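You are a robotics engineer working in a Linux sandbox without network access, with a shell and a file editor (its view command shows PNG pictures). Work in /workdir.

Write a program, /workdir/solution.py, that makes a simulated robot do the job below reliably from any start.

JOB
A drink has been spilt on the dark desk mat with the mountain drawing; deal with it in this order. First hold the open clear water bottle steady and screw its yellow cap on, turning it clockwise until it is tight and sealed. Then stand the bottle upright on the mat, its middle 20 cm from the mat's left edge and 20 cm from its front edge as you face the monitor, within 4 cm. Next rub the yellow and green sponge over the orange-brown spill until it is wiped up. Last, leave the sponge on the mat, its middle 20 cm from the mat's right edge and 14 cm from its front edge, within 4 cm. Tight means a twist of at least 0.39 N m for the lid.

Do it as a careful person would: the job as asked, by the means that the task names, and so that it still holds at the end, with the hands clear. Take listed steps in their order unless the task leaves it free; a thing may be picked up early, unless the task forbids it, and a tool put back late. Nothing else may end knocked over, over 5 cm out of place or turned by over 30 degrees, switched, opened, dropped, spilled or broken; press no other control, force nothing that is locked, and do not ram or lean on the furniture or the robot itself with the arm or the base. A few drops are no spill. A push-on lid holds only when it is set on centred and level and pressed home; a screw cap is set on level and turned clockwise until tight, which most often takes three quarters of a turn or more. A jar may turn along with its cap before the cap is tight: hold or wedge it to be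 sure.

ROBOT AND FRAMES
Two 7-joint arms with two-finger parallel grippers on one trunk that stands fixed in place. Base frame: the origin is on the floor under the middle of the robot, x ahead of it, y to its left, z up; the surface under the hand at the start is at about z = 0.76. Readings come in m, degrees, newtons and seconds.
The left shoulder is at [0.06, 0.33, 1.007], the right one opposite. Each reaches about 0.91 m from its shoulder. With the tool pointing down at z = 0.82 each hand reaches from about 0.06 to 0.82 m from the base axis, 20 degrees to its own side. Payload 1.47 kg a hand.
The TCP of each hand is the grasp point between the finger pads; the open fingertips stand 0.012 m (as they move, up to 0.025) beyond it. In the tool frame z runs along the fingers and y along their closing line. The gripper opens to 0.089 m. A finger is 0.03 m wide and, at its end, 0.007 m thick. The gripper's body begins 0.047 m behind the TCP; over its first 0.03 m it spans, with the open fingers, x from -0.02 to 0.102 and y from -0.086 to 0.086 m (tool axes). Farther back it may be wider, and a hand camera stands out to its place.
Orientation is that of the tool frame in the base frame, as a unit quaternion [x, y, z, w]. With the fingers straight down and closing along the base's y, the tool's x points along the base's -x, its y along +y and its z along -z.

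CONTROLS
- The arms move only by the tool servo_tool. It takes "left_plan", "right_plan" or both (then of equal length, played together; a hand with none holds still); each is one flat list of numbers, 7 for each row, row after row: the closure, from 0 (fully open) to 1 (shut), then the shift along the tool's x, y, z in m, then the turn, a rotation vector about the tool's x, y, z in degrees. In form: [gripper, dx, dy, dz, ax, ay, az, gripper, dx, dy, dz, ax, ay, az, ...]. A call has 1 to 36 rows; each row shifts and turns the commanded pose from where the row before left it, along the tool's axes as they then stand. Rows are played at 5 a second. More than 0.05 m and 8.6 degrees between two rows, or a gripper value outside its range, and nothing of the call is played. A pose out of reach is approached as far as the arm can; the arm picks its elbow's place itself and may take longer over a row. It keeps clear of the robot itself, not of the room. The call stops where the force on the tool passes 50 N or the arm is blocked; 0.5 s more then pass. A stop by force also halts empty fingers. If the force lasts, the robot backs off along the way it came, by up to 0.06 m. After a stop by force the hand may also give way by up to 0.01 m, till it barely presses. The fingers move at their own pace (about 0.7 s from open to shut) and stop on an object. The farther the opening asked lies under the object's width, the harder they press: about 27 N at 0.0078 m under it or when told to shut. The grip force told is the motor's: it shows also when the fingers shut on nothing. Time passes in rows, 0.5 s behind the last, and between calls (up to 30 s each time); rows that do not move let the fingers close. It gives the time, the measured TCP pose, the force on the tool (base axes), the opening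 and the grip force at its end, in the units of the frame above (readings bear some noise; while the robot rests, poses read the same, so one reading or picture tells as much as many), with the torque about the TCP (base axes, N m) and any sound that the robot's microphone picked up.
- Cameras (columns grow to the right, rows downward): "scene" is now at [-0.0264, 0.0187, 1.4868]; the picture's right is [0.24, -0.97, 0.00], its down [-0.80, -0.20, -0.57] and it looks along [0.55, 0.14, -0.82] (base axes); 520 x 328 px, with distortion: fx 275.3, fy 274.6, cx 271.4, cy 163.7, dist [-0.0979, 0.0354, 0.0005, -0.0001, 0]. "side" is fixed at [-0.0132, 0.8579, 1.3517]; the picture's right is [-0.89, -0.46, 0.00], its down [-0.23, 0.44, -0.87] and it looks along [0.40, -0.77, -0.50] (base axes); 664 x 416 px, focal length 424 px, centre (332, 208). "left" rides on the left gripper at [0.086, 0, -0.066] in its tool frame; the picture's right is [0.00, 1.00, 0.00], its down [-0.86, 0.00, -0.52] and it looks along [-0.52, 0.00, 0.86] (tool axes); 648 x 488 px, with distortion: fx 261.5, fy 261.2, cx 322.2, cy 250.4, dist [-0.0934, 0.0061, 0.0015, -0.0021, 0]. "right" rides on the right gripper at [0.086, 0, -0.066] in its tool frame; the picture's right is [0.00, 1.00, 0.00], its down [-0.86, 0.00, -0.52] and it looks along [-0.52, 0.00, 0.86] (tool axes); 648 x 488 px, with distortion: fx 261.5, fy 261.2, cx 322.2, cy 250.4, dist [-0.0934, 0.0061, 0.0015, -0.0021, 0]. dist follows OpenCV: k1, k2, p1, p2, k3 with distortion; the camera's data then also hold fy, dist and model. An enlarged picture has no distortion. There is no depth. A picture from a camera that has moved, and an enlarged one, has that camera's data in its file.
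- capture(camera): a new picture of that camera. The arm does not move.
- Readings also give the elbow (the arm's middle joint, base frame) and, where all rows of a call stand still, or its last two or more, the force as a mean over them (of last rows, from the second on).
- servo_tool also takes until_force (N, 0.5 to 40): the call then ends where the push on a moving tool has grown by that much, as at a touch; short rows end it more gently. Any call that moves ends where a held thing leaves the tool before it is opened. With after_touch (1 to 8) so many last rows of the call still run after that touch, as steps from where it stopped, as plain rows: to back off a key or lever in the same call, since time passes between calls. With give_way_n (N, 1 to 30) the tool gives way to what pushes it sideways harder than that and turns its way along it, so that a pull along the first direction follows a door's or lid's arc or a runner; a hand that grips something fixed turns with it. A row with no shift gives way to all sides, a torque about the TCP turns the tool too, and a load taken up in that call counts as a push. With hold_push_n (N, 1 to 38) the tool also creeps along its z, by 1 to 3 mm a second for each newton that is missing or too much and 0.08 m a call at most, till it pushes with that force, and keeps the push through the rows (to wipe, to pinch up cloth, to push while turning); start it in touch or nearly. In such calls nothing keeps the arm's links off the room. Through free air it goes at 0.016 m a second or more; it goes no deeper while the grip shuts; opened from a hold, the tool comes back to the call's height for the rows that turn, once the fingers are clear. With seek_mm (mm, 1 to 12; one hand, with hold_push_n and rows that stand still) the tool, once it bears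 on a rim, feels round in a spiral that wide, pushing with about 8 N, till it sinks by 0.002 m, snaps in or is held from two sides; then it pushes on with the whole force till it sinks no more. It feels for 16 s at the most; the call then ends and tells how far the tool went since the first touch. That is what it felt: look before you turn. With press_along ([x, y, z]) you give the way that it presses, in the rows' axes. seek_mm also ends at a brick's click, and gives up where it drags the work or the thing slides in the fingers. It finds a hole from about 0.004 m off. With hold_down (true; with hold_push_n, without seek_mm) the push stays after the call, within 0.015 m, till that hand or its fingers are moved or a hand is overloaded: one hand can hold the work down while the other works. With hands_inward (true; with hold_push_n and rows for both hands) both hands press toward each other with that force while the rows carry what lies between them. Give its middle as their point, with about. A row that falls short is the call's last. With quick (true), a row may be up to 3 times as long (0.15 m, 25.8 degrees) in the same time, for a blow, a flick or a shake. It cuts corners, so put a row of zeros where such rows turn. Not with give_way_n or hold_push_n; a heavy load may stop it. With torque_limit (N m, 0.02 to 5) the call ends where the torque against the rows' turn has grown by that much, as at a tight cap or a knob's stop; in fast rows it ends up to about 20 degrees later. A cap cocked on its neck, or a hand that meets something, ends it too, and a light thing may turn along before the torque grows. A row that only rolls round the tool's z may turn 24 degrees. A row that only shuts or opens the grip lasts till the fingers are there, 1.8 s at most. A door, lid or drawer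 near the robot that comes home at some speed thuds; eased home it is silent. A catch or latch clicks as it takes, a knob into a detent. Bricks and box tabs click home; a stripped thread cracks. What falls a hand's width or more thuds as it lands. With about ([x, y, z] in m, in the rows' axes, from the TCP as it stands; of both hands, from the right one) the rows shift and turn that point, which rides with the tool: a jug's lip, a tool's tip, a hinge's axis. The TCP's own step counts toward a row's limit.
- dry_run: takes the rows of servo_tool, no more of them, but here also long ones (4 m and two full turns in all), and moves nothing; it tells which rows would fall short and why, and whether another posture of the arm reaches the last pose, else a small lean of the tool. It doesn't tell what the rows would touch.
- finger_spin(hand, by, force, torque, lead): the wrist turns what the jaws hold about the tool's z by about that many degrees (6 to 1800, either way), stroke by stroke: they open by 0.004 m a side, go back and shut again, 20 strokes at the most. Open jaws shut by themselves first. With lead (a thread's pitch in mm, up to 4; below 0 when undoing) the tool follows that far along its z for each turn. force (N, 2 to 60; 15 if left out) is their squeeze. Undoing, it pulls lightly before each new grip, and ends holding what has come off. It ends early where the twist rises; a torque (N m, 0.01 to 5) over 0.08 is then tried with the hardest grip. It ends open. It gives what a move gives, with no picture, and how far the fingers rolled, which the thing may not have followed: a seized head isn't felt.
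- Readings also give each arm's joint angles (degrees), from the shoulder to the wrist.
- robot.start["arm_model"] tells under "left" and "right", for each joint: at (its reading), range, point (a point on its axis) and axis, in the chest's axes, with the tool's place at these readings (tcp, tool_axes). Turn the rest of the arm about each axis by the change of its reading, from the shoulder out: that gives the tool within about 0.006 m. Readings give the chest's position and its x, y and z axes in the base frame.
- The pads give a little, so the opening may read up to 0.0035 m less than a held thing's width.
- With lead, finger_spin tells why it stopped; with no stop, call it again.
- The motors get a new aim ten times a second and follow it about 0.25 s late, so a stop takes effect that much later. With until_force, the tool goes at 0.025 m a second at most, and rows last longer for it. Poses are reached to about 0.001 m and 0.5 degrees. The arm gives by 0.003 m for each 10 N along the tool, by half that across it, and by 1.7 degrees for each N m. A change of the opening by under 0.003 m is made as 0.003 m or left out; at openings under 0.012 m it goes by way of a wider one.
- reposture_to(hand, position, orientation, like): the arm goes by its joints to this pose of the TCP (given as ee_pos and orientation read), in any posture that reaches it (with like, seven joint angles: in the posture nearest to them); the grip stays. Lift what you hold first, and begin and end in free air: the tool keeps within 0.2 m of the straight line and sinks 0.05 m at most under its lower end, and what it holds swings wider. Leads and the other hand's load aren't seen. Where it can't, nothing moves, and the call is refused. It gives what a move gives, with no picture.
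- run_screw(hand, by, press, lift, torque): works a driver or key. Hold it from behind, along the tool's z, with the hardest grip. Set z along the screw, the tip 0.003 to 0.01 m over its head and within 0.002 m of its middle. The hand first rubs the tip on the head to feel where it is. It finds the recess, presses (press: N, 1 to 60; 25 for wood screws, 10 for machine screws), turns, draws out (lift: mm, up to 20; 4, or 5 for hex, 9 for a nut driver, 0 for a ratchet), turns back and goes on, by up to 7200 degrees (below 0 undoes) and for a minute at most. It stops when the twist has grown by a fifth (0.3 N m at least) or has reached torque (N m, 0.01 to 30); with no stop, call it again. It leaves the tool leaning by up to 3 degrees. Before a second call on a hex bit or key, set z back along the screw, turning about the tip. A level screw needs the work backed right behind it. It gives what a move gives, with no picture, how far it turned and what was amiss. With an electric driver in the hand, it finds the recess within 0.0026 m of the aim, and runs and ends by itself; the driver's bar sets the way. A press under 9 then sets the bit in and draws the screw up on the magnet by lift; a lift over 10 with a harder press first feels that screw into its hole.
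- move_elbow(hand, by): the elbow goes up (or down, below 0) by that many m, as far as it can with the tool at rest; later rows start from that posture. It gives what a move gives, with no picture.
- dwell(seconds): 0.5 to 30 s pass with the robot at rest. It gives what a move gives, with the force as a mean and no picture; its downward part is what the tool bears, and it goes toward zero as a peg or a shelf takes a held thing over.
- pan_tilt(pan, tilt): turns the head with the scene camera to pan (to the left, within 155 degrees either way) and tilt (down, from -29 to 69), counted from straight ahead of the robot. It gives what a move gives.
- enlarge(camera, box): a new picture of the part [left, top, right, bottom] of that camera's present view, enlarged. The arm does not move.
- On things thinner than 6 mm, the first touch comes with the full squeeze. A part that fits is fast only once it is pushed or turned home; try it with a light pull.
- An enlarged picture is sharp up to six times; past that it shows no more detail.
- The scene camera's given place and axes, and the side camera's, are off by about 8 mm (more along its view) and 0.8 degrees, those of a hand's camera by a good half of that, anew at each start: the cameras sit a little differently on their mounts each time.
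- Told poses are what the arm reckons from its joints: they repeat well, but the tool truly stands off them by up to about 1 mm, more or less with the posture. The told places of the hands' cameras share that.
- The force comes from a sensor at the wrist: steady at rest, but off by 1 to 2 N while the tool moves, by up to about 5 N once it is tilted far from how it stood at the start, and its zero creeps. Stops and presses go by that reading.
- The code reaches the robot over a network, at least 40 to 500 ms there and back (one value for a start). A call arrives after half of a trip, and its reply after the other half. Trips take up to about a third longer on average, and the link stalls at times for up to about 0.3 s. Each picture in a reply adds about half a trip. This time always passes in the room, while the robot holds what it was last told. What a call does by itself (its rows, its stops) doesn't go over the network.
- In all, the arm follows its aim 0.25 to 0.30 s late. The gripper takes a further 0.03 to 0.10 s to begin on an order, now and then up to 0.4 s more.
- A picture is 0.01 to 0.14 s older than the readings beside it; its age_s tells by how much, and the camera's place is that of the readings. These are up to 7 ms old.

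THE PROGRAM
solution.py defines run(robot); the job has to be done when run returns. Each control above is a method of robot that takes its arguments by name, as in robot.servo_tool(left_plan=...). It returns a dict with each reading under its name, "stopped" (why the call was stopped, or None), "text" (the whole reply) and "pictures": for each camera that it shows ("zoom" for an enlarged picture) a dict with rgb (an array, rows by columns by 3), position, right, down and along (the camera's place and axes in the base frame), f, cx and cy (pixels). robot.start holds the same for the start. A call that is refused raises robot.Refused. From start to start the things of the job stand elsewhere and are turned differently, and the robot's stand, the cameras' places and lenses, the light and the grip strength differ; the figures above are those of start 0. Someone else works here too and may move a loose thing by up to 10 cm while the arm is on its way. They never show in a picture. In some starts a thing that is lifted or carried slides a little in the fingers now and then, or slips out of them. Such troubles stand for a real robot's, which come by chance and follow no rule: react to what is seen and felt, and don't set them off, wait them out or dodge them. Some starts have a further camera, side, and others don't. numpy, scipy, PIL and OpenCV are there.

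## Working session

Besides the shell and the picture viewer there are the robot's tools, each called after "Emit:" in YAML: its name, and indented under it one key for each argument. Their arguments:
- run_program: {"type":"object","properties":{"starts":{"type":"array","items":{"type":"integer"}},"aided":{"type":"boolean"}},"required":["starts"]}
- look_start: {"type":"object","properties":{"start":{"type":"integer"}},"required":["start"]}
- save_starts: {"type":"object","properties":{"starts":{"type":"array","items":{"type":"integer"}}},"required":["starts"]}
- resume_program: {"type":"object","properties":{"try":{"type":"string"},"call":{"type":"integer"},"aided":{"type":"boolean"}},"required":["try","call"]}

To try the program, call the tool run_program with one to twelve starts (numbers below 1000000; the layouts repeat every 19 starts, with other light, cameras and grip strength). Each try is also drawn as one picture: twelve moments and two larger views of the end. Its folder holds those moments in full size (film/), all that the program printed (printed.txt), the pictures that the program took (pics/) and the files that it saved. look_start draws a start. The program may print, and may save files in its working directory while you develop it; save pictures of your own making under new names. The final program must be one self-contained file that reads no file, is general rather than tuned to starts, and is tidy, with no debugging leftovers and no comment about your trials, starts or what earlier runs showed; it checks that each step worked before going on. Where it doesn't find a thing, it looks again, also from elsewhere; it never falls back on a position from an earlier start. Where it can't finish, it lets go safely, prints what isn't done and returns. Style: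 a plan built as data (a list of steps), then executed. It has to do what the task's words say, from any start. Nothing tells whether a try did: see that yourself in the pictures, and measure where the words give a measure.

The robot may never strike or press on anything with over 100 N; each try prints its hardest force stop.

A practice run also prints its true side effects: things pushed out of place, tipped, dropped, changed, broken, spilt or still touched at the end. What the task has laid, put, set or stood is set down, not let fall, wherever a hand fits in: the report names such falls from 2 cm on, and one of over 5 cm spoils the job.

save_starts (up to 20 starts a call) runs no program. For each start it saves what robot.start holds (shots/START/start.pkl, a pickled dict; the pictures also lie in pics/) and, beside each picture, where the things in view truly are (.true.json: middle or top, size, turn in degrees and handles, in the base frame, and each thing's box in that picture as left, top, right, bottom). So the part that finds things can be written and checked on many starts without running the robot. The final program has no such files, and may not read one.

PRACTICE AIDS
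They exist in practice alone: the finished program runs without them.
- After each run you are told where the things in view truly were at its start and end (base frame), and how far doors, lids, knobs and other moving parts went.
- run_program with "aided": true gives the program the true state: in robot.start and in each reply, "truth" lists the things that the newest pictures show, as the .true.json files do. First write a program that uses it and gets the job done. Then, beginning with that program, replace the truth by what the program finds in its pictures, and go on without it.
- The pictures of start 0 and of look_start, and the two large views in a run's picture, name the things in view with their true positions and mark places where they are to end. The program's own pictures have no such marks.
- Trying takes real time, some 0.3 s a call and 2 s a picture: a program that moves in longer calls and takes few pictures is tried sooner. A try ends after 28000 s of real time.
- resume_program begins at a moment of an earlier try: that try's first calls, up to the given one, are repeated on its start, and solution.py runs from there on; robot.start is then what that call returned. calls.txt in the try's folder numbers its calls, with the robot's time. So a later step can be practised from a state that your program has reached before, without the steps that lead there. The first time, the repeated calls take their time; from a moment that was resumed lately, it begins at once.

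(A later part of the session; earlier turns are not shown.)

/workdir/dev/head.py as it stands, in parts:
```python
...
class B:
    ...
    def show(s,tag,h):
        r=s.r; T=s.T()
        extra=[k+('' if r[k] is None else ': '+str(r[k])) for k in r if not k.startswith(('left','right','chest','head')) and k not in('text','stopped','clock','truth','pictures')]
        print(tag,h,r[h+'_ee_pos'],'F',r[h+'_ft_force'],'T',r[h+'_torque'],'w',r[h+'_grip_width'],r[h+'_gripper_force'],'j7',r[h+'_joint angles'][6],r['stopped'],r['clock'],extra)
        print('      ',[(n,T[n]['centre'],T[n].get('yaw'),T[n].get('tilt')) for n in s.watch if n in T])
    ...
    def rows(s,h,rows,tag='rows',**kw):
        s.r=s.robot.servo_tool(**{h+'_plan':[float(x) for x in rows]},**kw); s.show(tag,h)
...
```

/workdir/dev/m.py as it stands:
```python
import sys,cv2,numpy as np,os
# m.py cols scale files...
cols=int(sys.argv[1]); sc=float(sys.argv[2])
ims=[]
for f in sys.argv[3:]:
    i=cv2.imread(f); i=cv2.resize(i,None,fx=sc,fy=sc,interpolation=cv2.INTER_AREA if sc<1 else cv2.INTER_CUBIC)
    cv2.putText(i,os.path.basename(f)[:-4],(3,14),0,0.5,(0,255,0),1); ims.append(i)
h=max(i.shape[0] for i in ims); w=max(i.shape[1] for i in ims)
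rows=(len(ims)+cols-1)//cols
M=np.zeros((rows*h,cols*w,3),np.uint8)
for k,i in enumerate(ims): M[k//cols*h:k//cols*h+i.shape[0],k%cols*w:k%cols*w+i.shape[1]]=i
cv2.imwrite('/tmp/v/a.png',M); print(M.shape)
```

Emit:
resume_program:
  try: "003_start1"
  call: 45
  aided: true

```text
start 1: the program ran to its end; ended at 128 s after 42 calls; force stops 0; side effects: sponge is still touched; picture: runs/004_start1/film.png
truly, at the start (base frame, m): water bottle middle [0.508, 0.071, 0.87], turned 53.0 degrees; desk mat top [0.37, -0.04, 0.763], turned -90.0 degrees; sponge middle [0.348, -0.234, 0.779]; headphone level knob middle [0.584, -0.266, 0.942], turned to 0.0 degrees (shut 0.0, open 270.0); monitor screen middle [0.689, 0.03, 1.184], turned to -0.0 degrees (shut 0.0, open 14.0); headphone amplifier middle [0.67, -0.237, 0.94], turned -90.0 degrees; desk mat middle [0.41, -0.055, 0.762], turned -90.0 degrees; amplifier volume knob middle [0.591, 0.232, 0.902], turned to 0.0 degrees (shut 0.0, open 270.0); amplifier valve middle [0.67, 0.196, 0.966], turned -90.0 degrees; audio converter middle [0.671, -0.233, 0.897], turned -90.0 degrees; watch puck middle [0.545, -0.326, 0.793], turned to 0.0 degrees (shut 0.0, open 88.0); remote control middle [0.628, -0.104, 0.826], turned -90.0 degrees; organiser tray middle [0.646, -0.096, 0.825], turned -90.0 degrees; lid middle [0.35, 0.1, 0.77], turned -90.0 degrees
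truly, at the end (base frame, m): water bottle middle [0.412, 0.198, 0.87], turned 67.0 degrees; desk mat top [0.37, -0.04, 0.763], turned -90.0 degrees; sponge middle [0.349, -0.214, 0.808]; desk mat middle [0.411, -0.054, 0.762], turned -90.0 degrees; watch puck middle [0.545, -0.326, 0.793], turned to 0.0 degrees (shut 0.0, open 88.0); headphone level knob middle [0.584, -0.266, 0.942], turned to 0.0 degrees (shut 0.0, open 270.0); wireless charger middle [0.569, -0.362, 0.77], turned -89.0 degrees; lid middle [0.412, 0.198, 0.973], turned -62.0 degrees; remote control middle [0.628, -0.104, 0.826], turned -90.0 degrees; organiser tray middle [0.646, -0.096, 0.825], turned -90.0 degrees; usb plug middle [0.631, -0.058, 0.763], turned -76.0 degrees; audio converter middle [0.671, -0.233, 0.897], turned -90.0 degrees; headphone amplifier middle [0.67, -0.237, 0.94], turned -90.0 degrees; previous track key middle [0.628, -0.475, 0.785], slid to -0.0 (shut 0.0, open 0.003); amplifier volume knob middle [0.591, 0.232, 0.902], turned to 0.0 degrees (shut 0.0, open 270.0); media keypad middle [0.636, -0.499, 0.768], turned -89.0 degrees
truly, parts that move: headphone level knob turns from 0 (shut) to 270 (open) degrees: 0 at the start, 0 to 0 on the way, 0 at the end; monitor screen turns from 0 (shut) to 14 (open) degrees: -0 at the start, -0 to -0 on the way, -0 at the end; amplifier volume knob turns from 0 (shut) to 270 (open) degrees: 0 at the start, 0 to 0 on the way, 0 at the end; watch puck turns from 0 (shut) to 88 (open) degrees: 0 at the start, 0 to 0 on the way, 0 at the end; monitor turntable turns from 0 (shut) to 6 (open) degrees: 0 at the start, 0 to 0 on the way, 0 at the end; headphone amplifier power switch turns from 0 (shut) to 34 (open) degrees: -0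 at the start, -0 to -0 on the way, -0 at the end; computer power button slides from 0 (shut) to 2 (open) mm: -0 at the start, -0 to -0 on the way, -0 at the end; input button slides from 0 (shut) to 2 (open) mm: -0 at the start, -0 to -0 on the way, -0 at the end
0.2328, 0.7974] F [-0.5, -0.8, 5.2] T [-0.01, 0.01, 0.0] w 0.0471 8.1 j7 -76.3 None 102.5 []
       [('sponge', [0.349, -0.234, 0.779], None, None)]
grip right [0.3492, -0.2327, 0.7981] F [-0.9, -0.9, 6.8] T [0.0, 0.01, 0.0] w 0.0388 11.6 j7 -76.3 None 104.5 []
       [('sponge', [0.349, -0.234, 0.779], None, None)]
move right [0.3474, -0.2343, 0.8127] F [-0.2, 0.1, -0.1] T [-0.02, -0.01, 0.01] w 0.0376 8.8 j7 -75.9 None 106.1 []
       [('sponge', [0.348, -0.235, 0.788], None, None)]
move right [0.3497, -0.165, 0.8147] F [0.0, -0.2, 0.0] T [0.02, 0.0, -0.01] w 0.0376 8.3 j7 -59.9 None 107.8 []
       [('sponge', [0.35, -0.166, 0.79], None, None)]
move right [0.3504, -0.1649, 0.8033] F [0.0, -0.4, 1.9] T [0.01, -0.05, 0.0] w 0.038 9.4 j7 -60.0 stopped in row 8 (right hand): the force on the tool changed by as much as was asked; the commanded pose now lies on the row's line, as far along as the tool got 110.0 ["stopped in row 8 (right hand): the force on the tool changed by as much as was asked; the commanded pose now lies on the row's line, as far along as the tool got"]
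       [('sponge', [0.351, -0.166, 0.781], None, None)]
rows right [0.3507, -0.1645, 0.8014] F [-0.1, -0.6, 3.9] T [-0.02, -0.02, 0.0] w 0.0384 9.7 j7 -60.0 None 111.5 []
       [('sponge', [0.351, -0.165, 0.78], None, None)]
rows right [0.3505, -0.1644, 0.8041] F [-0.2, 3.0, 2.6] T [0.11, -0.03, 0.0] w 0.038 9.2 j7 -60.4 None 115.5 []
       [('sponge', [0.351, -0.164, 0.78], None, None)]
move right [0.3499, -0.2052, 0.833] F [-0.1, 0.0, -0.4] T [-0.02, -0.02, 0.01] w 0.0376 8.1 j7 -65.0 None 116.7 []
       [('sponge', [0.35, -0.207, 0.806], None, None)]
move right [0.3514, -0.1654, 0.8056] F [-0.4, -4.0, 4.0] T [-0.06, -0.05, 0.01] w 0.038 9.0 j7 -59.9 None 118.7 []
       [('sponge', [0.352, -0.169, 0.781], None, None)]
rows right [0.3509, -0.1637, 0.8138] F [0.1, 1.8, 1.5] T [0.12, -0.01, 0.0] w 0.0372 6.2 j7 -60.6 None 122.5 []
       [('sponge', [0.351, -0.168, 0.786], None, None)]
move right [0.3519, -0.2033, 0.8444] F [0.0, -0.1, -0.2] T [0.01, -0.01, 0.0] w 0.0369 5.6 j7 -65.3 None 124.4 []
       [('sponge', [0.352, -0.213, 0.813], None, None)]
move right [0.3522, -0.1637, 0.8178] F [-0.1, -2.7, 9.2] T [-0.19, 0.0, 0.0] w 0.0372 7.0 j7 -59.8 None 126.4 []
       [('sponge', [0.352, -0.179, 0.793], None, None)]
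move right [0.3492, -0.2037, 0.8386] F [-0.2, 0.0, -0.2] T [-0.02, -0.03, 0.0] w 0.0369 5.5 j7 -65.2 None 127.4 []
       [('sponge', [0.349, -0.214, 0.808], None, None)]
```

```bash
cd /workdir; head -48 runs/004_start1/printed.txt | cut -c1-130 | sed "s/water bottle/B/"; P=runs/004_start1/pics; ls $P | grep png | tr '\n' ' '; python3 dev/m.py 3 0.8 $(ls $P/*right.png | tail -6)
```

```text
nudge left [0.5081, 0.0704, 0.9923] F [-1.1, 1.6, 0.3] T [0.25, -0.02, -0.26] w 0.0315 27.7 j7 -133.1 None 62.1 []
       [('lid', [0.508, 0.07, 0.973], -76.0, 0), ('B', [0.508, 0.07, 0.87], 53.0, 0)]
nudge left [0.5078, 0.0708, 0.9923] F [-0.3, 0.1, 0.5] T [0.3, 0.15, -0.02] w 0.0315 28.3 j7 -134.0 None 63.6 []
       [('lid', [0.508, 0.071, 0.973], -77.0, 0), ('B', [0.508, 0.071, 0.87], 52.0, 0)]
nudge left [0.5075, 0.0708, 0.9923] F [-0.1, 0.3, 0.2] T [0.27, 0.14, 0.37] w 0.0315 27.8 j7 -134.9 None 65.0 []
       [('lid', [0.508, 0.071, 0.973], -78.0, 0), ('B', [0.508, 0.07, 0.87], 52.0, 0)]
grip left [0.5083, 0.0704, 0.9926] F [-0.2, 0.1, 0.0] T [-0.01, -0.03, -0.01] w 0.0486 0.0 j7 -134.9 None 66.3 []
       [('lid', [0.508, 0.07, 0.973], -77.0, 0), ('B', [0.508, 0.07, 0.87], 52.0, 0)]
move left [0.5083, 0.0703, 1.0523] F [-0.1, 0.0, -0.1] T [0.0, -0.03, -0.01] w 0.0483 0.0 j7 -135.4 None 67.3 []
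       [('lid', [0.508, 0.07, 0.973], -77.0, 0), ('B', [0.508, 0.07, 0.87], 52.0, 0)]
move left [0.3305, 0.3311, 1.1993] F [-0.1, -0.1, -0.3] T [0.02, -0.01, 0.0] w 0.0486 0.0 j7 -175.5 None 70.3 []
       [('lid', [0.508, 0.07, 0.973], -77.0, 0), ('B', [0.508, 0.07, 0.87], 52.0, 0)]
move right [0.5065, 0.0679, 0.8802] F [-0.5, -0.3, -4.4] T [-0.02, -0.05, -0.01] w 0.0589 27.5 j7 27.0 None 72.4 []
       [('lid', [0.507, 0.07, 0.981], -77.0, 0), ('B', [0.508, 0.07, 0.878], 52.0, 0)]
move right [0.411, 0.1938, 0.8795] F [-0.1, -0.2, -4.1] T [-0.06, -0.01, 0.04] w 0.0589 27.2 j7 26.5 None 75.6 []
       [('lid', [0.412, 0.196, 0.981], -62.0, 0), ('B', [0.412, 0.196, 0.877], 67.0, 0)]
move right [0.4113, 0.1941, 0.8723] F [-0.3, -0.1, -3.8] T [-0.07, -0.03, -0.01] w 0.0589 27.4 j7 24.6 stopped in row 7 (right han
       [('lid', [0.412, 0.196, 0.974], -62.0, 0), ('B', [0.412, 0.197, 0.87], 67.0, 0)]
rows right [0.4113, 0.1943, 0.8724] F [-0.3, -0.2, -4.0] T [-0.07, -0.02, 0.01] w 0.0589 27.3 j7 24.6 None 78.7 []
       [('lid', [0.412, 0.196, 0.974], -62.0, 1), ('B', [0.412, 0.197, 0.87], 67.0, 1)]
grip right [0.4112, 0.1944, 0.8724] F [-0.2, -0.4, 0.1] T [-0.03, -0.02, 0.01] w 0.0616 0.0 j7 24.8 None 80.3 []
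       [('lid', [0.412, 0.198, 0.973], -62.0, 0), ('B', [0.412, 0.198, 0.87], 67.0, 0)]
grip right [0.4112, 0.1944, 0.8724] F [-0.3, -0.3, 0.0] T [-0.04, -0.02, 0.0] w 0.0889 0.1 j7 24.8 None 81.8 []
       [('lid', [0.412, 0.198, 0.973], -62.0, 0), ('B', [0.412, 0.198, 0.87], 67.0, 0)]
move right [0.3949, 0.0851, 0.8728] F [-0.8, 0.0, 0.1] T [-0.06, -0.05, -0.06] w 0.0889 0.0 j7 27.1 None 83.6 []
       [('lid', [0.412, 0.198, 0.973], -62.0, 0), ('B', [0.412, 0.198, 0.87], 67.0, 0)]
move right [0.419, -0.1203, 1.0991] F [-0.3, -0.1, 0.1] T [-0.06, -0.01, 0.01] w 0.0889 0.0 j7 71.5 None 86.6 []
       [('lid', [0.412, 0.198, 0.973], -62.0, 0), ('B', [0.412, 0.198, 0.87], 67.0, 0)]
[-1.6, -27.7, 2.9, 141.3, 71.4, 72.6, 71.5]
[33.7, -30.2, -8.0, 131.0, -4.0, 79.1, -92.6]
move right [0.348, -0.2342, 0.8805] F [-0.1, -0.1, 0.3] T [0.01, -0.01, 0.01] w 0.0889 0.0 j7 -74.3 None 92.7 []
       [('sponge', [0.348, -0.234, 0.779], None, None)]
move right [0.3486, -0.2335, 0.7959] F [-0.1, 0.0, 0.4] T [-0.01, -0.02, 0.01] w 0.0889 0.1 j7 -75.9 None 95.3 []
       [('sponge', [0.348, -0.234, 0.779], None, None)]
grip right [0.3486, -0.2335, 0.7961] F [-0.7, -0.2, 1.3] T [-0.01, 0.03, 0.01] w 0.0623 1.8 j7 -76.4 None 96.5 []
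       [('sponge', [0.349, -0.234, 0.779], None, None)]
grip right [0.3486, -0.2334, 0.7967] F [-0.4, -0.1, 2.4] T [-0.03, 0.0, 0.01] w 0.0581 4.1 j7 -76.4 None 97.7 []
       [('sponge', [0.349, -0.234, 0.779], None, None)]
grip right [0.3489, -0.2333, 0.7968] F [-0.6, -0.2, 3.3] T [-0.03, 0.0, 0.0] w 0.0551 5.2 j7 -76.4 None 99.5 []
       [('sponge', [0.349, -0.234, 0.779], None, None)]
grip right [0.3491, -0.2331, 0.7972] F [-0.8, -0.3, 4.2] T [-0.02, 0.0, 0.0] w 0.0509 7.6 j7 -76.4 None 100.8 []
       [('sponge', [0.349, -0.234, 0.779], None, None)]
grip right [0.3488, -0.2328, 0.7974] F [-0.5, -0.8, 5.2] T [-0.01, 0.01, 0.0] w 0.0471 8.1 j7 -76.3 None 102.5 []
       [('sponge', [0.349, -0.234, 0.779], None, None)]
grip right [0.3492, -0.2327, 0.7981] F [-0.9, -0.9, 6.8] T [0.0, 0.01, 0.0] w 0.0388 11.6 j7 -76.3 None 104.5 []
       [('sponge', [0.349, -0.234, 0.779], None, None)]
move right [0.3474, -0.2343, 0.8127] F [-0.2, 0.1, -0.1] T [-0.02, -0.01, 0.01] w 0.0376 8.8 j7 -75.9 None 106.1 []
       [('sponge', [0.348, -0.235, 0.788], None, None)]
073_right.png 077_right.png 079_right.png 089_right.png 095_right.png 099_right.png 104_right.png 107_scene.png (780, 1554, 3)
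```

View /tmp/v/a.png

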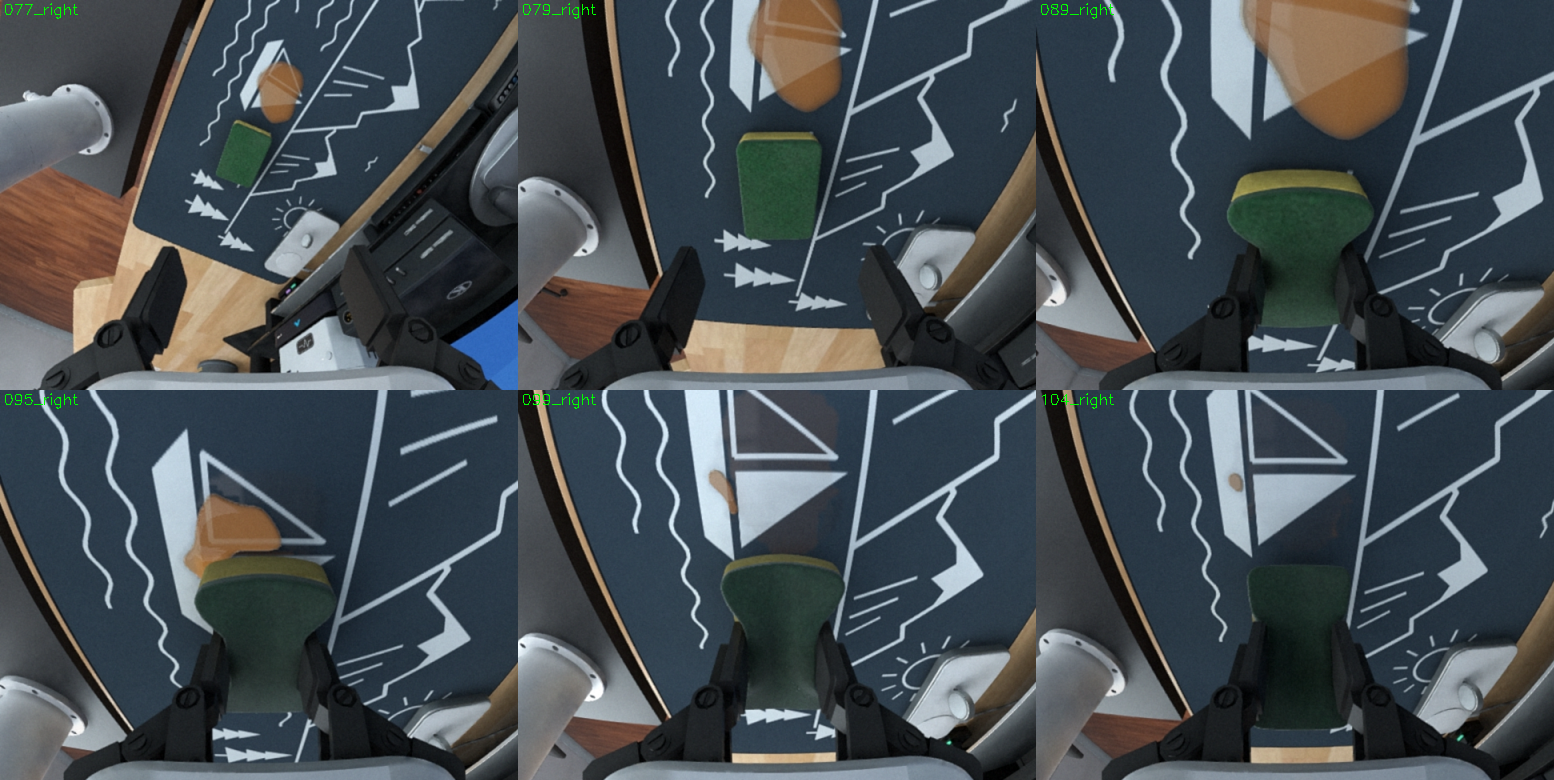

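```bash
cd /workdir; sed -n 28,45p runs/003_start1/calls.txt | tr '\n' ';'; sed -i "s/,r\['stopped'\],r\['clock'\],extra)/,(r['stopped'] or '')[:70],r['clock'],[e for e in extra if e!=r['stopped']] or '')/" dev/head.py; cat dev/head.py > solution.py; cat >> solution.py <<'E'
def run(robot):
    a=B(robot); a.g={'left':1,'right':1}
    out=[]
    a.show=lambda *x:None
    for i in range(36):
        a.rows('left',[1,0,0,0,0,0,1.5 if i<24 else 3]+[1,0,0,0,0,0,0]*2,'nudge')
        T=a.T(); r=a.r
        print(r['left_joint angles'][6],r['left_torque'][2],r['right_torque'][2],r['left_ft_force'][2],T['lid']['yaw'],T['water bottle']['yaw'],r['stopped'] or '',[k for k in r if 'sound' in k or 'hear' in k or 'micro' in k] or '')
E
```

```text
28 46.1 s servo_tool;29 47.3 s servo_tool;30 47.5 s capture;31 47.6 s enlarge;32 47.8 s capture;33 49.1 s servo_tool;34 50.3 s servo_tool;35 51.5 s servo_tool;36 52.8 s servo_tool;37 54.0 s servo_tool;38 55.3 s servo_tool;39 56.5 s servo_tool;40 57.7 s servo_tool;41 59.0 s servo_tool;42 59.1 s capture;43 59.2 s enlarge;44 59.4 s capture;45 60.7 s servo_tool;
```

Emit:
resume_program:
  try: "003_start1"
  call: 40
  aided: true

```text
start 1: the program ran to its end; ended at 102 s after 36 calls; force stops 0; side effects: water bottle is still touched; water bottle/cap is still touched; sponge was laid on the spill, not wiped over it; picture: runs/005_start1/film.png
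truly, at the start (base frame, m): water bottle middle [0.508, 0.071, 0.87], turned 53.0 degrees; desk mat top [0.37, -0.04, 0.763], turned -90.0 degrees; sponge middle [0.348, -0.234, 0.779]; headphone level knob middle [0.584, -0.266, 0.942], turned to 0.0 degrees (shut 0.0, open 270.0); monitor screen middle [0.689, 0.03, 1.184], turned to -0.0 degrees (shut 0.0, open 14.0); headphone amplifier middle [0.67, -0.237, 0.94], turned -90.0 degrees; desk mat middle [0.41, -0.055, 0.762], turned -90.0 degrees; amplifier volume knob middle [0.591, 0.232, 0.902], turned to 0.0 degrees (shut 0.0, open 270.0); amplifier valve middle [0.67, 0.196, 0.966], turned -90.0 degrees; audio converter middle [0.671, -0.233, 0.897], turned -90.0 degrees; watch puck middle [0.545, -0.326, 0.793], turned to 0.0 degrees (shut 0.0, open 88.0); remote control middle [0.628, -0.104, 0.826], turned -90.0 degrees; organiser tray middle [0.646, -0.096, 0.825], turned -90.0 degrees; lid middle [0.35, 0.1, 0.77], turned -90.0 degrees
truly, at the end (base frame, m): water bottle middle [0.508, 0.071, 0.87], turned 52.0 degrees; desk mat top [0.37, -0.04, 0.763], turned -90.0 degrees; sponge middle [0.348, -0.234, 0.779]; lid middle [0.508, 0.071, 0.973], turned -92.0 degrees; remote control middle [0.628, 0.144, 0.826], turned -90.0 degrees; organiser tray middle [0.647, 0.144, 0.825], turned -90.0 degrees; amplifier volume knob middle [0.591, 0.232, 0.902], turned to 0.0 degrees (shut 0.0, open 270.0); portable drive middle [0.682, 0.128, 0.895], turned -90.0 degrees; desk mat middle [0.41, -0.055, 0.762], turned -90.0 degrees; amplifier valve middle [0.67, 0.196, 0.966], turned -90.0 degrees; monitor middle [0.708, 0.008, 0.879], turned -91.0 degrees; game controller middle [0.695, 0.008, 0.918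], turned -84.0 degrees; remote control middle [0.628, -0.104, 0.826], turned -90.0 degrees; organiser tray middle [0.646, -0.096, 0.825], turned -90.0 degrees; monitor turntable middle [0.747, 0.022, 1.011], turned to 0.0 degrees (shut 0.0, open 6.0); valve amplifier middle [0.677, 0.258, 0.906], turned -90.0 degrees
truly, parts that move: headphone level knob turns from 0 (shut) to 270 (open) degrees: 0 at the start, 0 to 0 on the way, 0 at the end; monitor screen turns from 0 (shut) to 14 (open) degrees: -0 at the start, -0 to -0 on the way, -0 at the end; amplifier volume knob turns from 0 (shut) to 270 (open) degrees: 0 at the start, 0 to 0 on the way, 0 at the end; watch puck turns from 0 (shut) to 88 (open) degrees: 0 at the start, 0 to 0 on the way, 0 at the end; monitor turntable turns from 0 (shut) to 6 (open) degrees: 0 at the start, 0 to 0 on the way, 0 at the end
-117.6 0.05 -0.02 3.6 -61.0 53.0  
-118.9 0.07 -0.08 4.1 -63.0 53.0  
-120.3 0.1 -0.1 3.4 -64.0 53.0  
-121.4 0.14 -0.15 3.6 -66.0 53.0  
-122.9 0.18 -0.17 3.4 -67.0 53.0  
-124.5 0.22 -0.25 3.9 -69.0 53.0  
-126.2 0.25 -0.26 3.7 -70.0 53.0  
-127.8 0.28 -0.29 3.4 -71.0 53.0  
-128.8 0.34 -0.35 3.6 -72.0 52.0  
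-130.7 0.36 -0.35 3.2 -74.0 52.0  
-131.8 0.38 -0.4 3.8 -75.0 52.0  
-133.3 0.35 -0.35 3.2 -76.0 52.0  
-134.6 0.4 -0.42 3.2 -77.0 52.0  
-136.2 0.46 -0.46 3.8 -78.0 52.0  
-137.5 0.47 -0.49 3.5 -79.0 52.0  
-139.0 0.53 -0.54 4.0 -80.0 52.0  
-140.1 0.51 -0.52 3.8 -80.0 52.0  
-141.6 0.52 -0.53 4.0 -81.0 52.0  
-142.9 0.55 -0.56 3.9 -81.0 52.0  
-144.5 0.55 -0.59 4.2 -81.0 52.0  
-146.2 0.5 -0.58 3.9 -81.0 52.0  
-147.3 0.52 -0.56 3.8 -81.0 52.0  
-148.9 0.55 -0.57 4.2 -82.0 52.0  
-150.4 0.6 -0.61 3.5 -83.0 52.0  
-153.0 0.64 -0.66 3.8 -85.0 52.0  
-156.1 0.66 -0.7 4.3 -88.0 52.0  
-159.2 0.68 -0.69 4.1 -90.0 52.0  
-162.1 0.74 -0.73 3.4 -92.0 52.0  
-164.9 0.8 -0.8 2.7 -92.0 52.0  
-168.2 0.7 -0.72 2.3 -92.0 52.0  
-171.1 0.68 -0.69 2.6 -92.0 52.0  
-174.0 0.66 -0.67 2.9 -92.0 52.0  
-173.9 0.63 -0.65 4.5 -92.0 52.0  
-173.9 0.59 -0.62 3.5 -92.0 52.0  
-174.1 0.52 -0.57 3.4 -92.0 52.0  
-174.3 0.66 -0.7 3.8 -92.0 52.0
```

Emit:
save_starts:
  starts: [19,20,21,22,23,24,25,26,27,28,29,30,31,32,33,34,35,36,37]

```text
shots/19: start.pkl, pics/000_scene.true.json, pics/000_right.true.json, pics/000_left.true.json, pics/000_side.true.json
shots/20: start.pkl, pics/000_scene.true.json, pics/000_right.true.json, pics/000_left.true.json, pics/000_side.true.json
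shots/21: start.pkl, pics/000_scene.true.json, pics/000_right.true.json, pics/000_left.true.json, pics/000_side.true.json
shots/22: start.pkl, pics/000_scene.true.json, pics/000_right.true.json, pics/000_left.true.json, pics/000_side.true.json
shots/23: start.pkl, pics/000_scene.true.json, pics/000_right.true.json, pics/000_left.true.json, pics/000_side.true.json
shots/24: start.pkl, pics/000_scene.true.json, pics/000_right.true.json, pics/000_left.true.json, pics/000_side.true.json
shots/25: start.pkl, pics/000_scene.true.json, pics/000_right.true.json, pics/000_left.true.json, pics/000_side.true.json
shots/26: start.pkl, pics/000_scene.true.json, pics/000_right.true.json, pics/000_left.true.json, pics/000_side.true.json
shots/27: start.pkl, pics/000_scene.true.json, pics/000_right.true.json, pics/000_left.true.json, pics/000_side.true.json
shots/28: start.pkl, pics/000_scene.true.json, pics/000_right.true.json, pics/000_left.true.json, pics/000_side.true.json
shots/29: start.pkl, pics/000_scene.true.json, pics/000_right.true.json, pics/000_left.true.json, pics/000_side.true.json
shots/30: start.pkl, pics/000_scene.true.json, pics/000_right.true.json, pics/000_left.true.json, pics/000_side.true.json
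shots/31: start.pkl, pics/000_scene.true.json, pics/000_right.true.json, pics/000_left.true.json, pics/000_side.true.json
shots/32: start.pkl, pics/000_scene.true.json, pics/000_right.true.json, pics/000_left.true.json, pics/000_side.true.json
shots/33: start.pkl, pics/000_scene.true.json, pics/000_right.true.json, pics/000_left.true.json, pics/000_side.true.json
shots/34: start.pkl, pics/000_scene.true.json, pics/000_right.true.json, pics/000_left.true.json, pics/000_side.true.json
shots/35: start.pkl, pics/000_scene.true.json, pics/000_right.true.json, pics/000_left.true.json, pics/000_side.true.json
shots/36: start.pkl, pics/000_scene.true.json, pics/000_right.true.json, pics/000_left.true.json, pics/000_side.true.json
shots/37: start.pkl, pics/000_scene.true.json, pics/000_right.true.json, pics/000_left.true.json, pics/000_side.true.json
```

```bash
cd /workdir/dev; cat > data.py <<'E'
import pickle,json,glob,numpy as np,cv2,os
np.set_printoptions(precision=4,suppress=True,linewidth=200)
def start(s):
    d=pickle.load(open(f'/workdir/shots/{s}/start.pkl','rb'))
    T={}
    for f in glob.glob(f'/workdir/shots/{s}/pics/*.true.json'):
        for t in json.load(open(f))['things']:
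            T[t['name']+('_top' if 'top' in t else '')]=t
    T['mat']=np.array(T['desk mat_top']['top'][:2])+[0.0405,-0.015]
    return d,T
STARTS=sorted(int(x) for x in os.listdir('/workdir/shots'))
def pic(path):
    p=json.load(open(path[:-4]+'.json')); p['rgb']=cv2.imread(path)[:,:,::-1].copy(); return p
def project(p,X):
    d=np.asarray(X,float)-np.array(p['position']); z=d@np.array(p['along']); x=d@np.array(p['right'])/z; y=d@np.array(p['down'])/z
    k1,k2,p1,p2,k3=p.get('dist',[0]*5); r=x*x+y*y; g=1+k1*r+k2*r*r+k3*r**3
    return np.stack([p['f']*(x*g+2*p1*x*y+p2*(r+2*x*x))+p['cx'],p.get('fy',p['f'])*(y*g+p1*(r+2*y*y)+2*p2*x*y)+p['cy']],-1)
E
python3 - <<'E'
from data import *
S={}
for s in STARTS:
    d,T=start(s)
    if s>=19: print(s,T['water bottle']['centre'][:2],T['lid']['centre'],T['mat'],T['desk mat_top']['yaw'],list(d['pictures']),d['pictures']['left']['f'],d['pictures']['scene']['f'],d['pictures']['left']['rgb'].shape)
    m=T['mat']
    pts={'cap':[*T['lid']['centre'][:2],0.776],'green':[*T['sponge']['centre'][:2],0.795],'spill':[m[0]-0.04,m[1]-0.085,0.763],'mat':[m[0]-0.17,m[1],0.763],'wood':[m[0],m[1]+0.48,0.76],'woodR':[m[0],m[1]-0.48,0.76],'white':[m[0]-0.08,m[1]+0.35,0.763]}
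    for c in('left','right','scene'):
        p=d['pictures'][c]
        for n,X in pts.items():
            u,v=project(p,X).round().astype(int)
            if 2<u<p['rgb'].shape[1]-2 and 2<v<p['rgb'].shape[0]-2:
                col=np.median(p['rgb'][v-1:v+2,u-1:u+2].reshape(-1,3),0)
                hsv=cv2.cvtColor(np.float32(col[None,None]/255),cv2.COLOR_RGB2HSV)[0,0]
                S.setdefault(n,[]).append(np.r_[col,hsv])
np.set_printoptions(precision=2)
for n,v in S.items():
    print(n); print(np.percentile(np.array(v),[3,50,97],axis=0))
E
```

```text
19 [0.504, 0.156] [0.35, 0.2, 0.77] [0.4105 0.045 ] -90.0 ['scene', 'right', 'left', 'side'] 261.5 296.1 (488, 648, 3)
20 [0.508, 0.071] [0.35, 0.1, 0.77] [ 0.4105 -0.055 ] -90.0 ['scene', 'right', 'left', 'side'] 261.5 227.8 (488, 648, 3)Traceback (most recent call last):
  File "<stdin>", line 5, in <module>
KeyError: 'lid'
```

```bash
cd /workdir/dev; sed -i "s/^    return d,T/    T.setdefault('lid',{'centre':[T['mat'][0]-0.0605,T['mat'][1]+0.155,0.77]})\n    return d,T/" data.py
python3 - <<'E'
from data import *
S={}; F=[]
for s in STARTS:
    d,T=start(s)
    F.append((d['pictures']['left']['f'],d['pictures']['scene']['f'],len(d['pictures'])))
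    if s>=19:
        T0=start(s-19)[1]
        for n in('water bottle','sponge'):
            if n not in T: print(s,'no',n)
            elif T[n]['centre']!=T0[n]['centre']: print(s,n,T[n]['centre'],T0[n]['centre'])
    m=T['mat']
    pts={'cap':[*T['lid']['centre'][:2],0.776],'green':[*T['sponge']['centre'][:2],0.795],'spill':[m[0]-0.04,m[1]-0.085,0.763],'mat':[m[0]-0.17,m[1],0.763],'wood':[m[0],m[1]+0.48,0.76],'woodR':[m[0],m[1]-0.48,0.76],'white':[m[0]-0.08,m[1]+0.35,0.763]}
    for c in('left','right','scene'):
        p=d['pictures'][c]
        for n,X in pts.items():
            u,v=project(p,X).round().astype(int)
            if 2<u<p['rgb'].shape[1]-2 and 2<v<p['rgb'].shape[0]-2:
                col=np.median(p['rgb'][v-1:v+2,u-1:u+2].reshape(-1,3),0)
                hsv=cv2.cvtColor(np.float32(col[None,None]/255),cv2.COLOR_RGB2HSV)[0,0]
                S.setdefault(n,[]).append(np.r_[col,hsv])
np.set_printoptions(precision=2)
print(np.min(F,0),np.max(F,0))
for n,v in S.items():
    print(n); print(np.percentile(np.array(v),[4,50,96],axis=0))
E
```

```text
[261.5 222.4   4. ] [261.5 303.6   4. ]
cap
[[ 90.04  96.    41.    45.1    0.18   0.39]
 [194.5  165.    52.    48.14   0.75   0.76]
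 [226.48 193.44  95.84 199.32   0.79   0.89]]
green
[[ 38.    71.    50.52 134.3    0.37   0.28]
 [ 47.    83.    60.   142.31   0.45   0.33]
 [ 57.48 100.    75.48 147.95   0.49   0.39]]
spill
[[110.56  81.04  49.52  25.81   0.42   0.43]
 [143.   100.    61.    28.65   0.58   0.56]
 [174.96 131.96  95.    31.42   0.63   0.69]]
mat
[[ 37.    53.    66.04 205.71   0.34   0.26]
 [ 46.    62.    78.   209.03   0.41   0.31]
 [ 56.48  75.    93.   212.35   0.46   0.36]]
wood
[[160.52 143.52 115.6   31.15   0.24   0.63]
 [185.   163.5  132.    36.35   0.28   0.73]
 [215.92 191.48 156.96  41.86   0.34   0.85]]
woodR
[[166.44 144.   104.44  30.94   0.22   0.65]
 [198.5  173.   139.    36.17   0.3    0.78]
 [226.56 205.   170.12  41.83   0.42   0.89]]
white
[[ 34.52  50.    63.   203.27   0.18   0.25]
 [ 43.5   60.    74.5  207.77   0.41   0.29]
 [148.44 167.   180.92 211.48   0.47   0.71]]
```

```bash
cd /workdir/dev; cat >> data.py <<'E'
def rect(p,c,z,half,res):
    t=np.arange(-half,half,res); X,Y=np.meshgrid(c[0]-t,c[1]-t,indexing='ij')
    uv=project(p,np.stack([X,Y,np.full_like(X,z)],-1)).astype(np.float32)
    return cv2.remap(p['rgb'],uv[...,0],uv[...,1],cv2.INTER_LINEAR)
def show(ims,cols,out='/tmp/v/a.png'):
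    ims=[np.dstack([i]*3) if i.ndim==2 else i for i in ims]
    ims=[i if i.dtype==np.uint8 else np.uint8(np.clip(i,0,1)*255) for i in ims]
    h=max(i.shape[0] for i in ims); w=max(i.shape[1] for i in ims); rows=(len(ims)+cols-1)//cols
    M=np.zeros((rows*h,cols*w,3),np.uint8)
    for k,i in enumerate(ims): M[k//cols*h:k//cols*h+i.shape[0],k%cols*w:k%cols*w+i.shape[1]]=i
    cv2.imwrite(out,M[:,:,::-1])
E
python3 - <<'E'
from data import *
def yel(im):
    r,g,b=np.float32(im).transpose(2,0,1)
    return np.clip((np.minimum(r,g)-b-np.abs(r-g)*0.8)/(np.maximum(r,g)+20),0,1)
ims=[]
for s in [0,1,5,10,15,17,20,22,26,29,34,37]:
    d,T=start(s)
    for c in('left','right','scene'):
        im=rect(d['pictures'][c],T['water bottle']['centre'],0.963,0.04,0.0008); ims+=[im,yel(im)*2]
P='/workdir/runs/002_start0/pics/'
for f in('005_left','008_left','010_left'):
    im=rect(pic(P+f+'.png'),[0.504,0.156],0.963,0.025,0.0005); ims+=[im,yel(im)*2]
show(ims,12)
E
```

```text
(no output)
```

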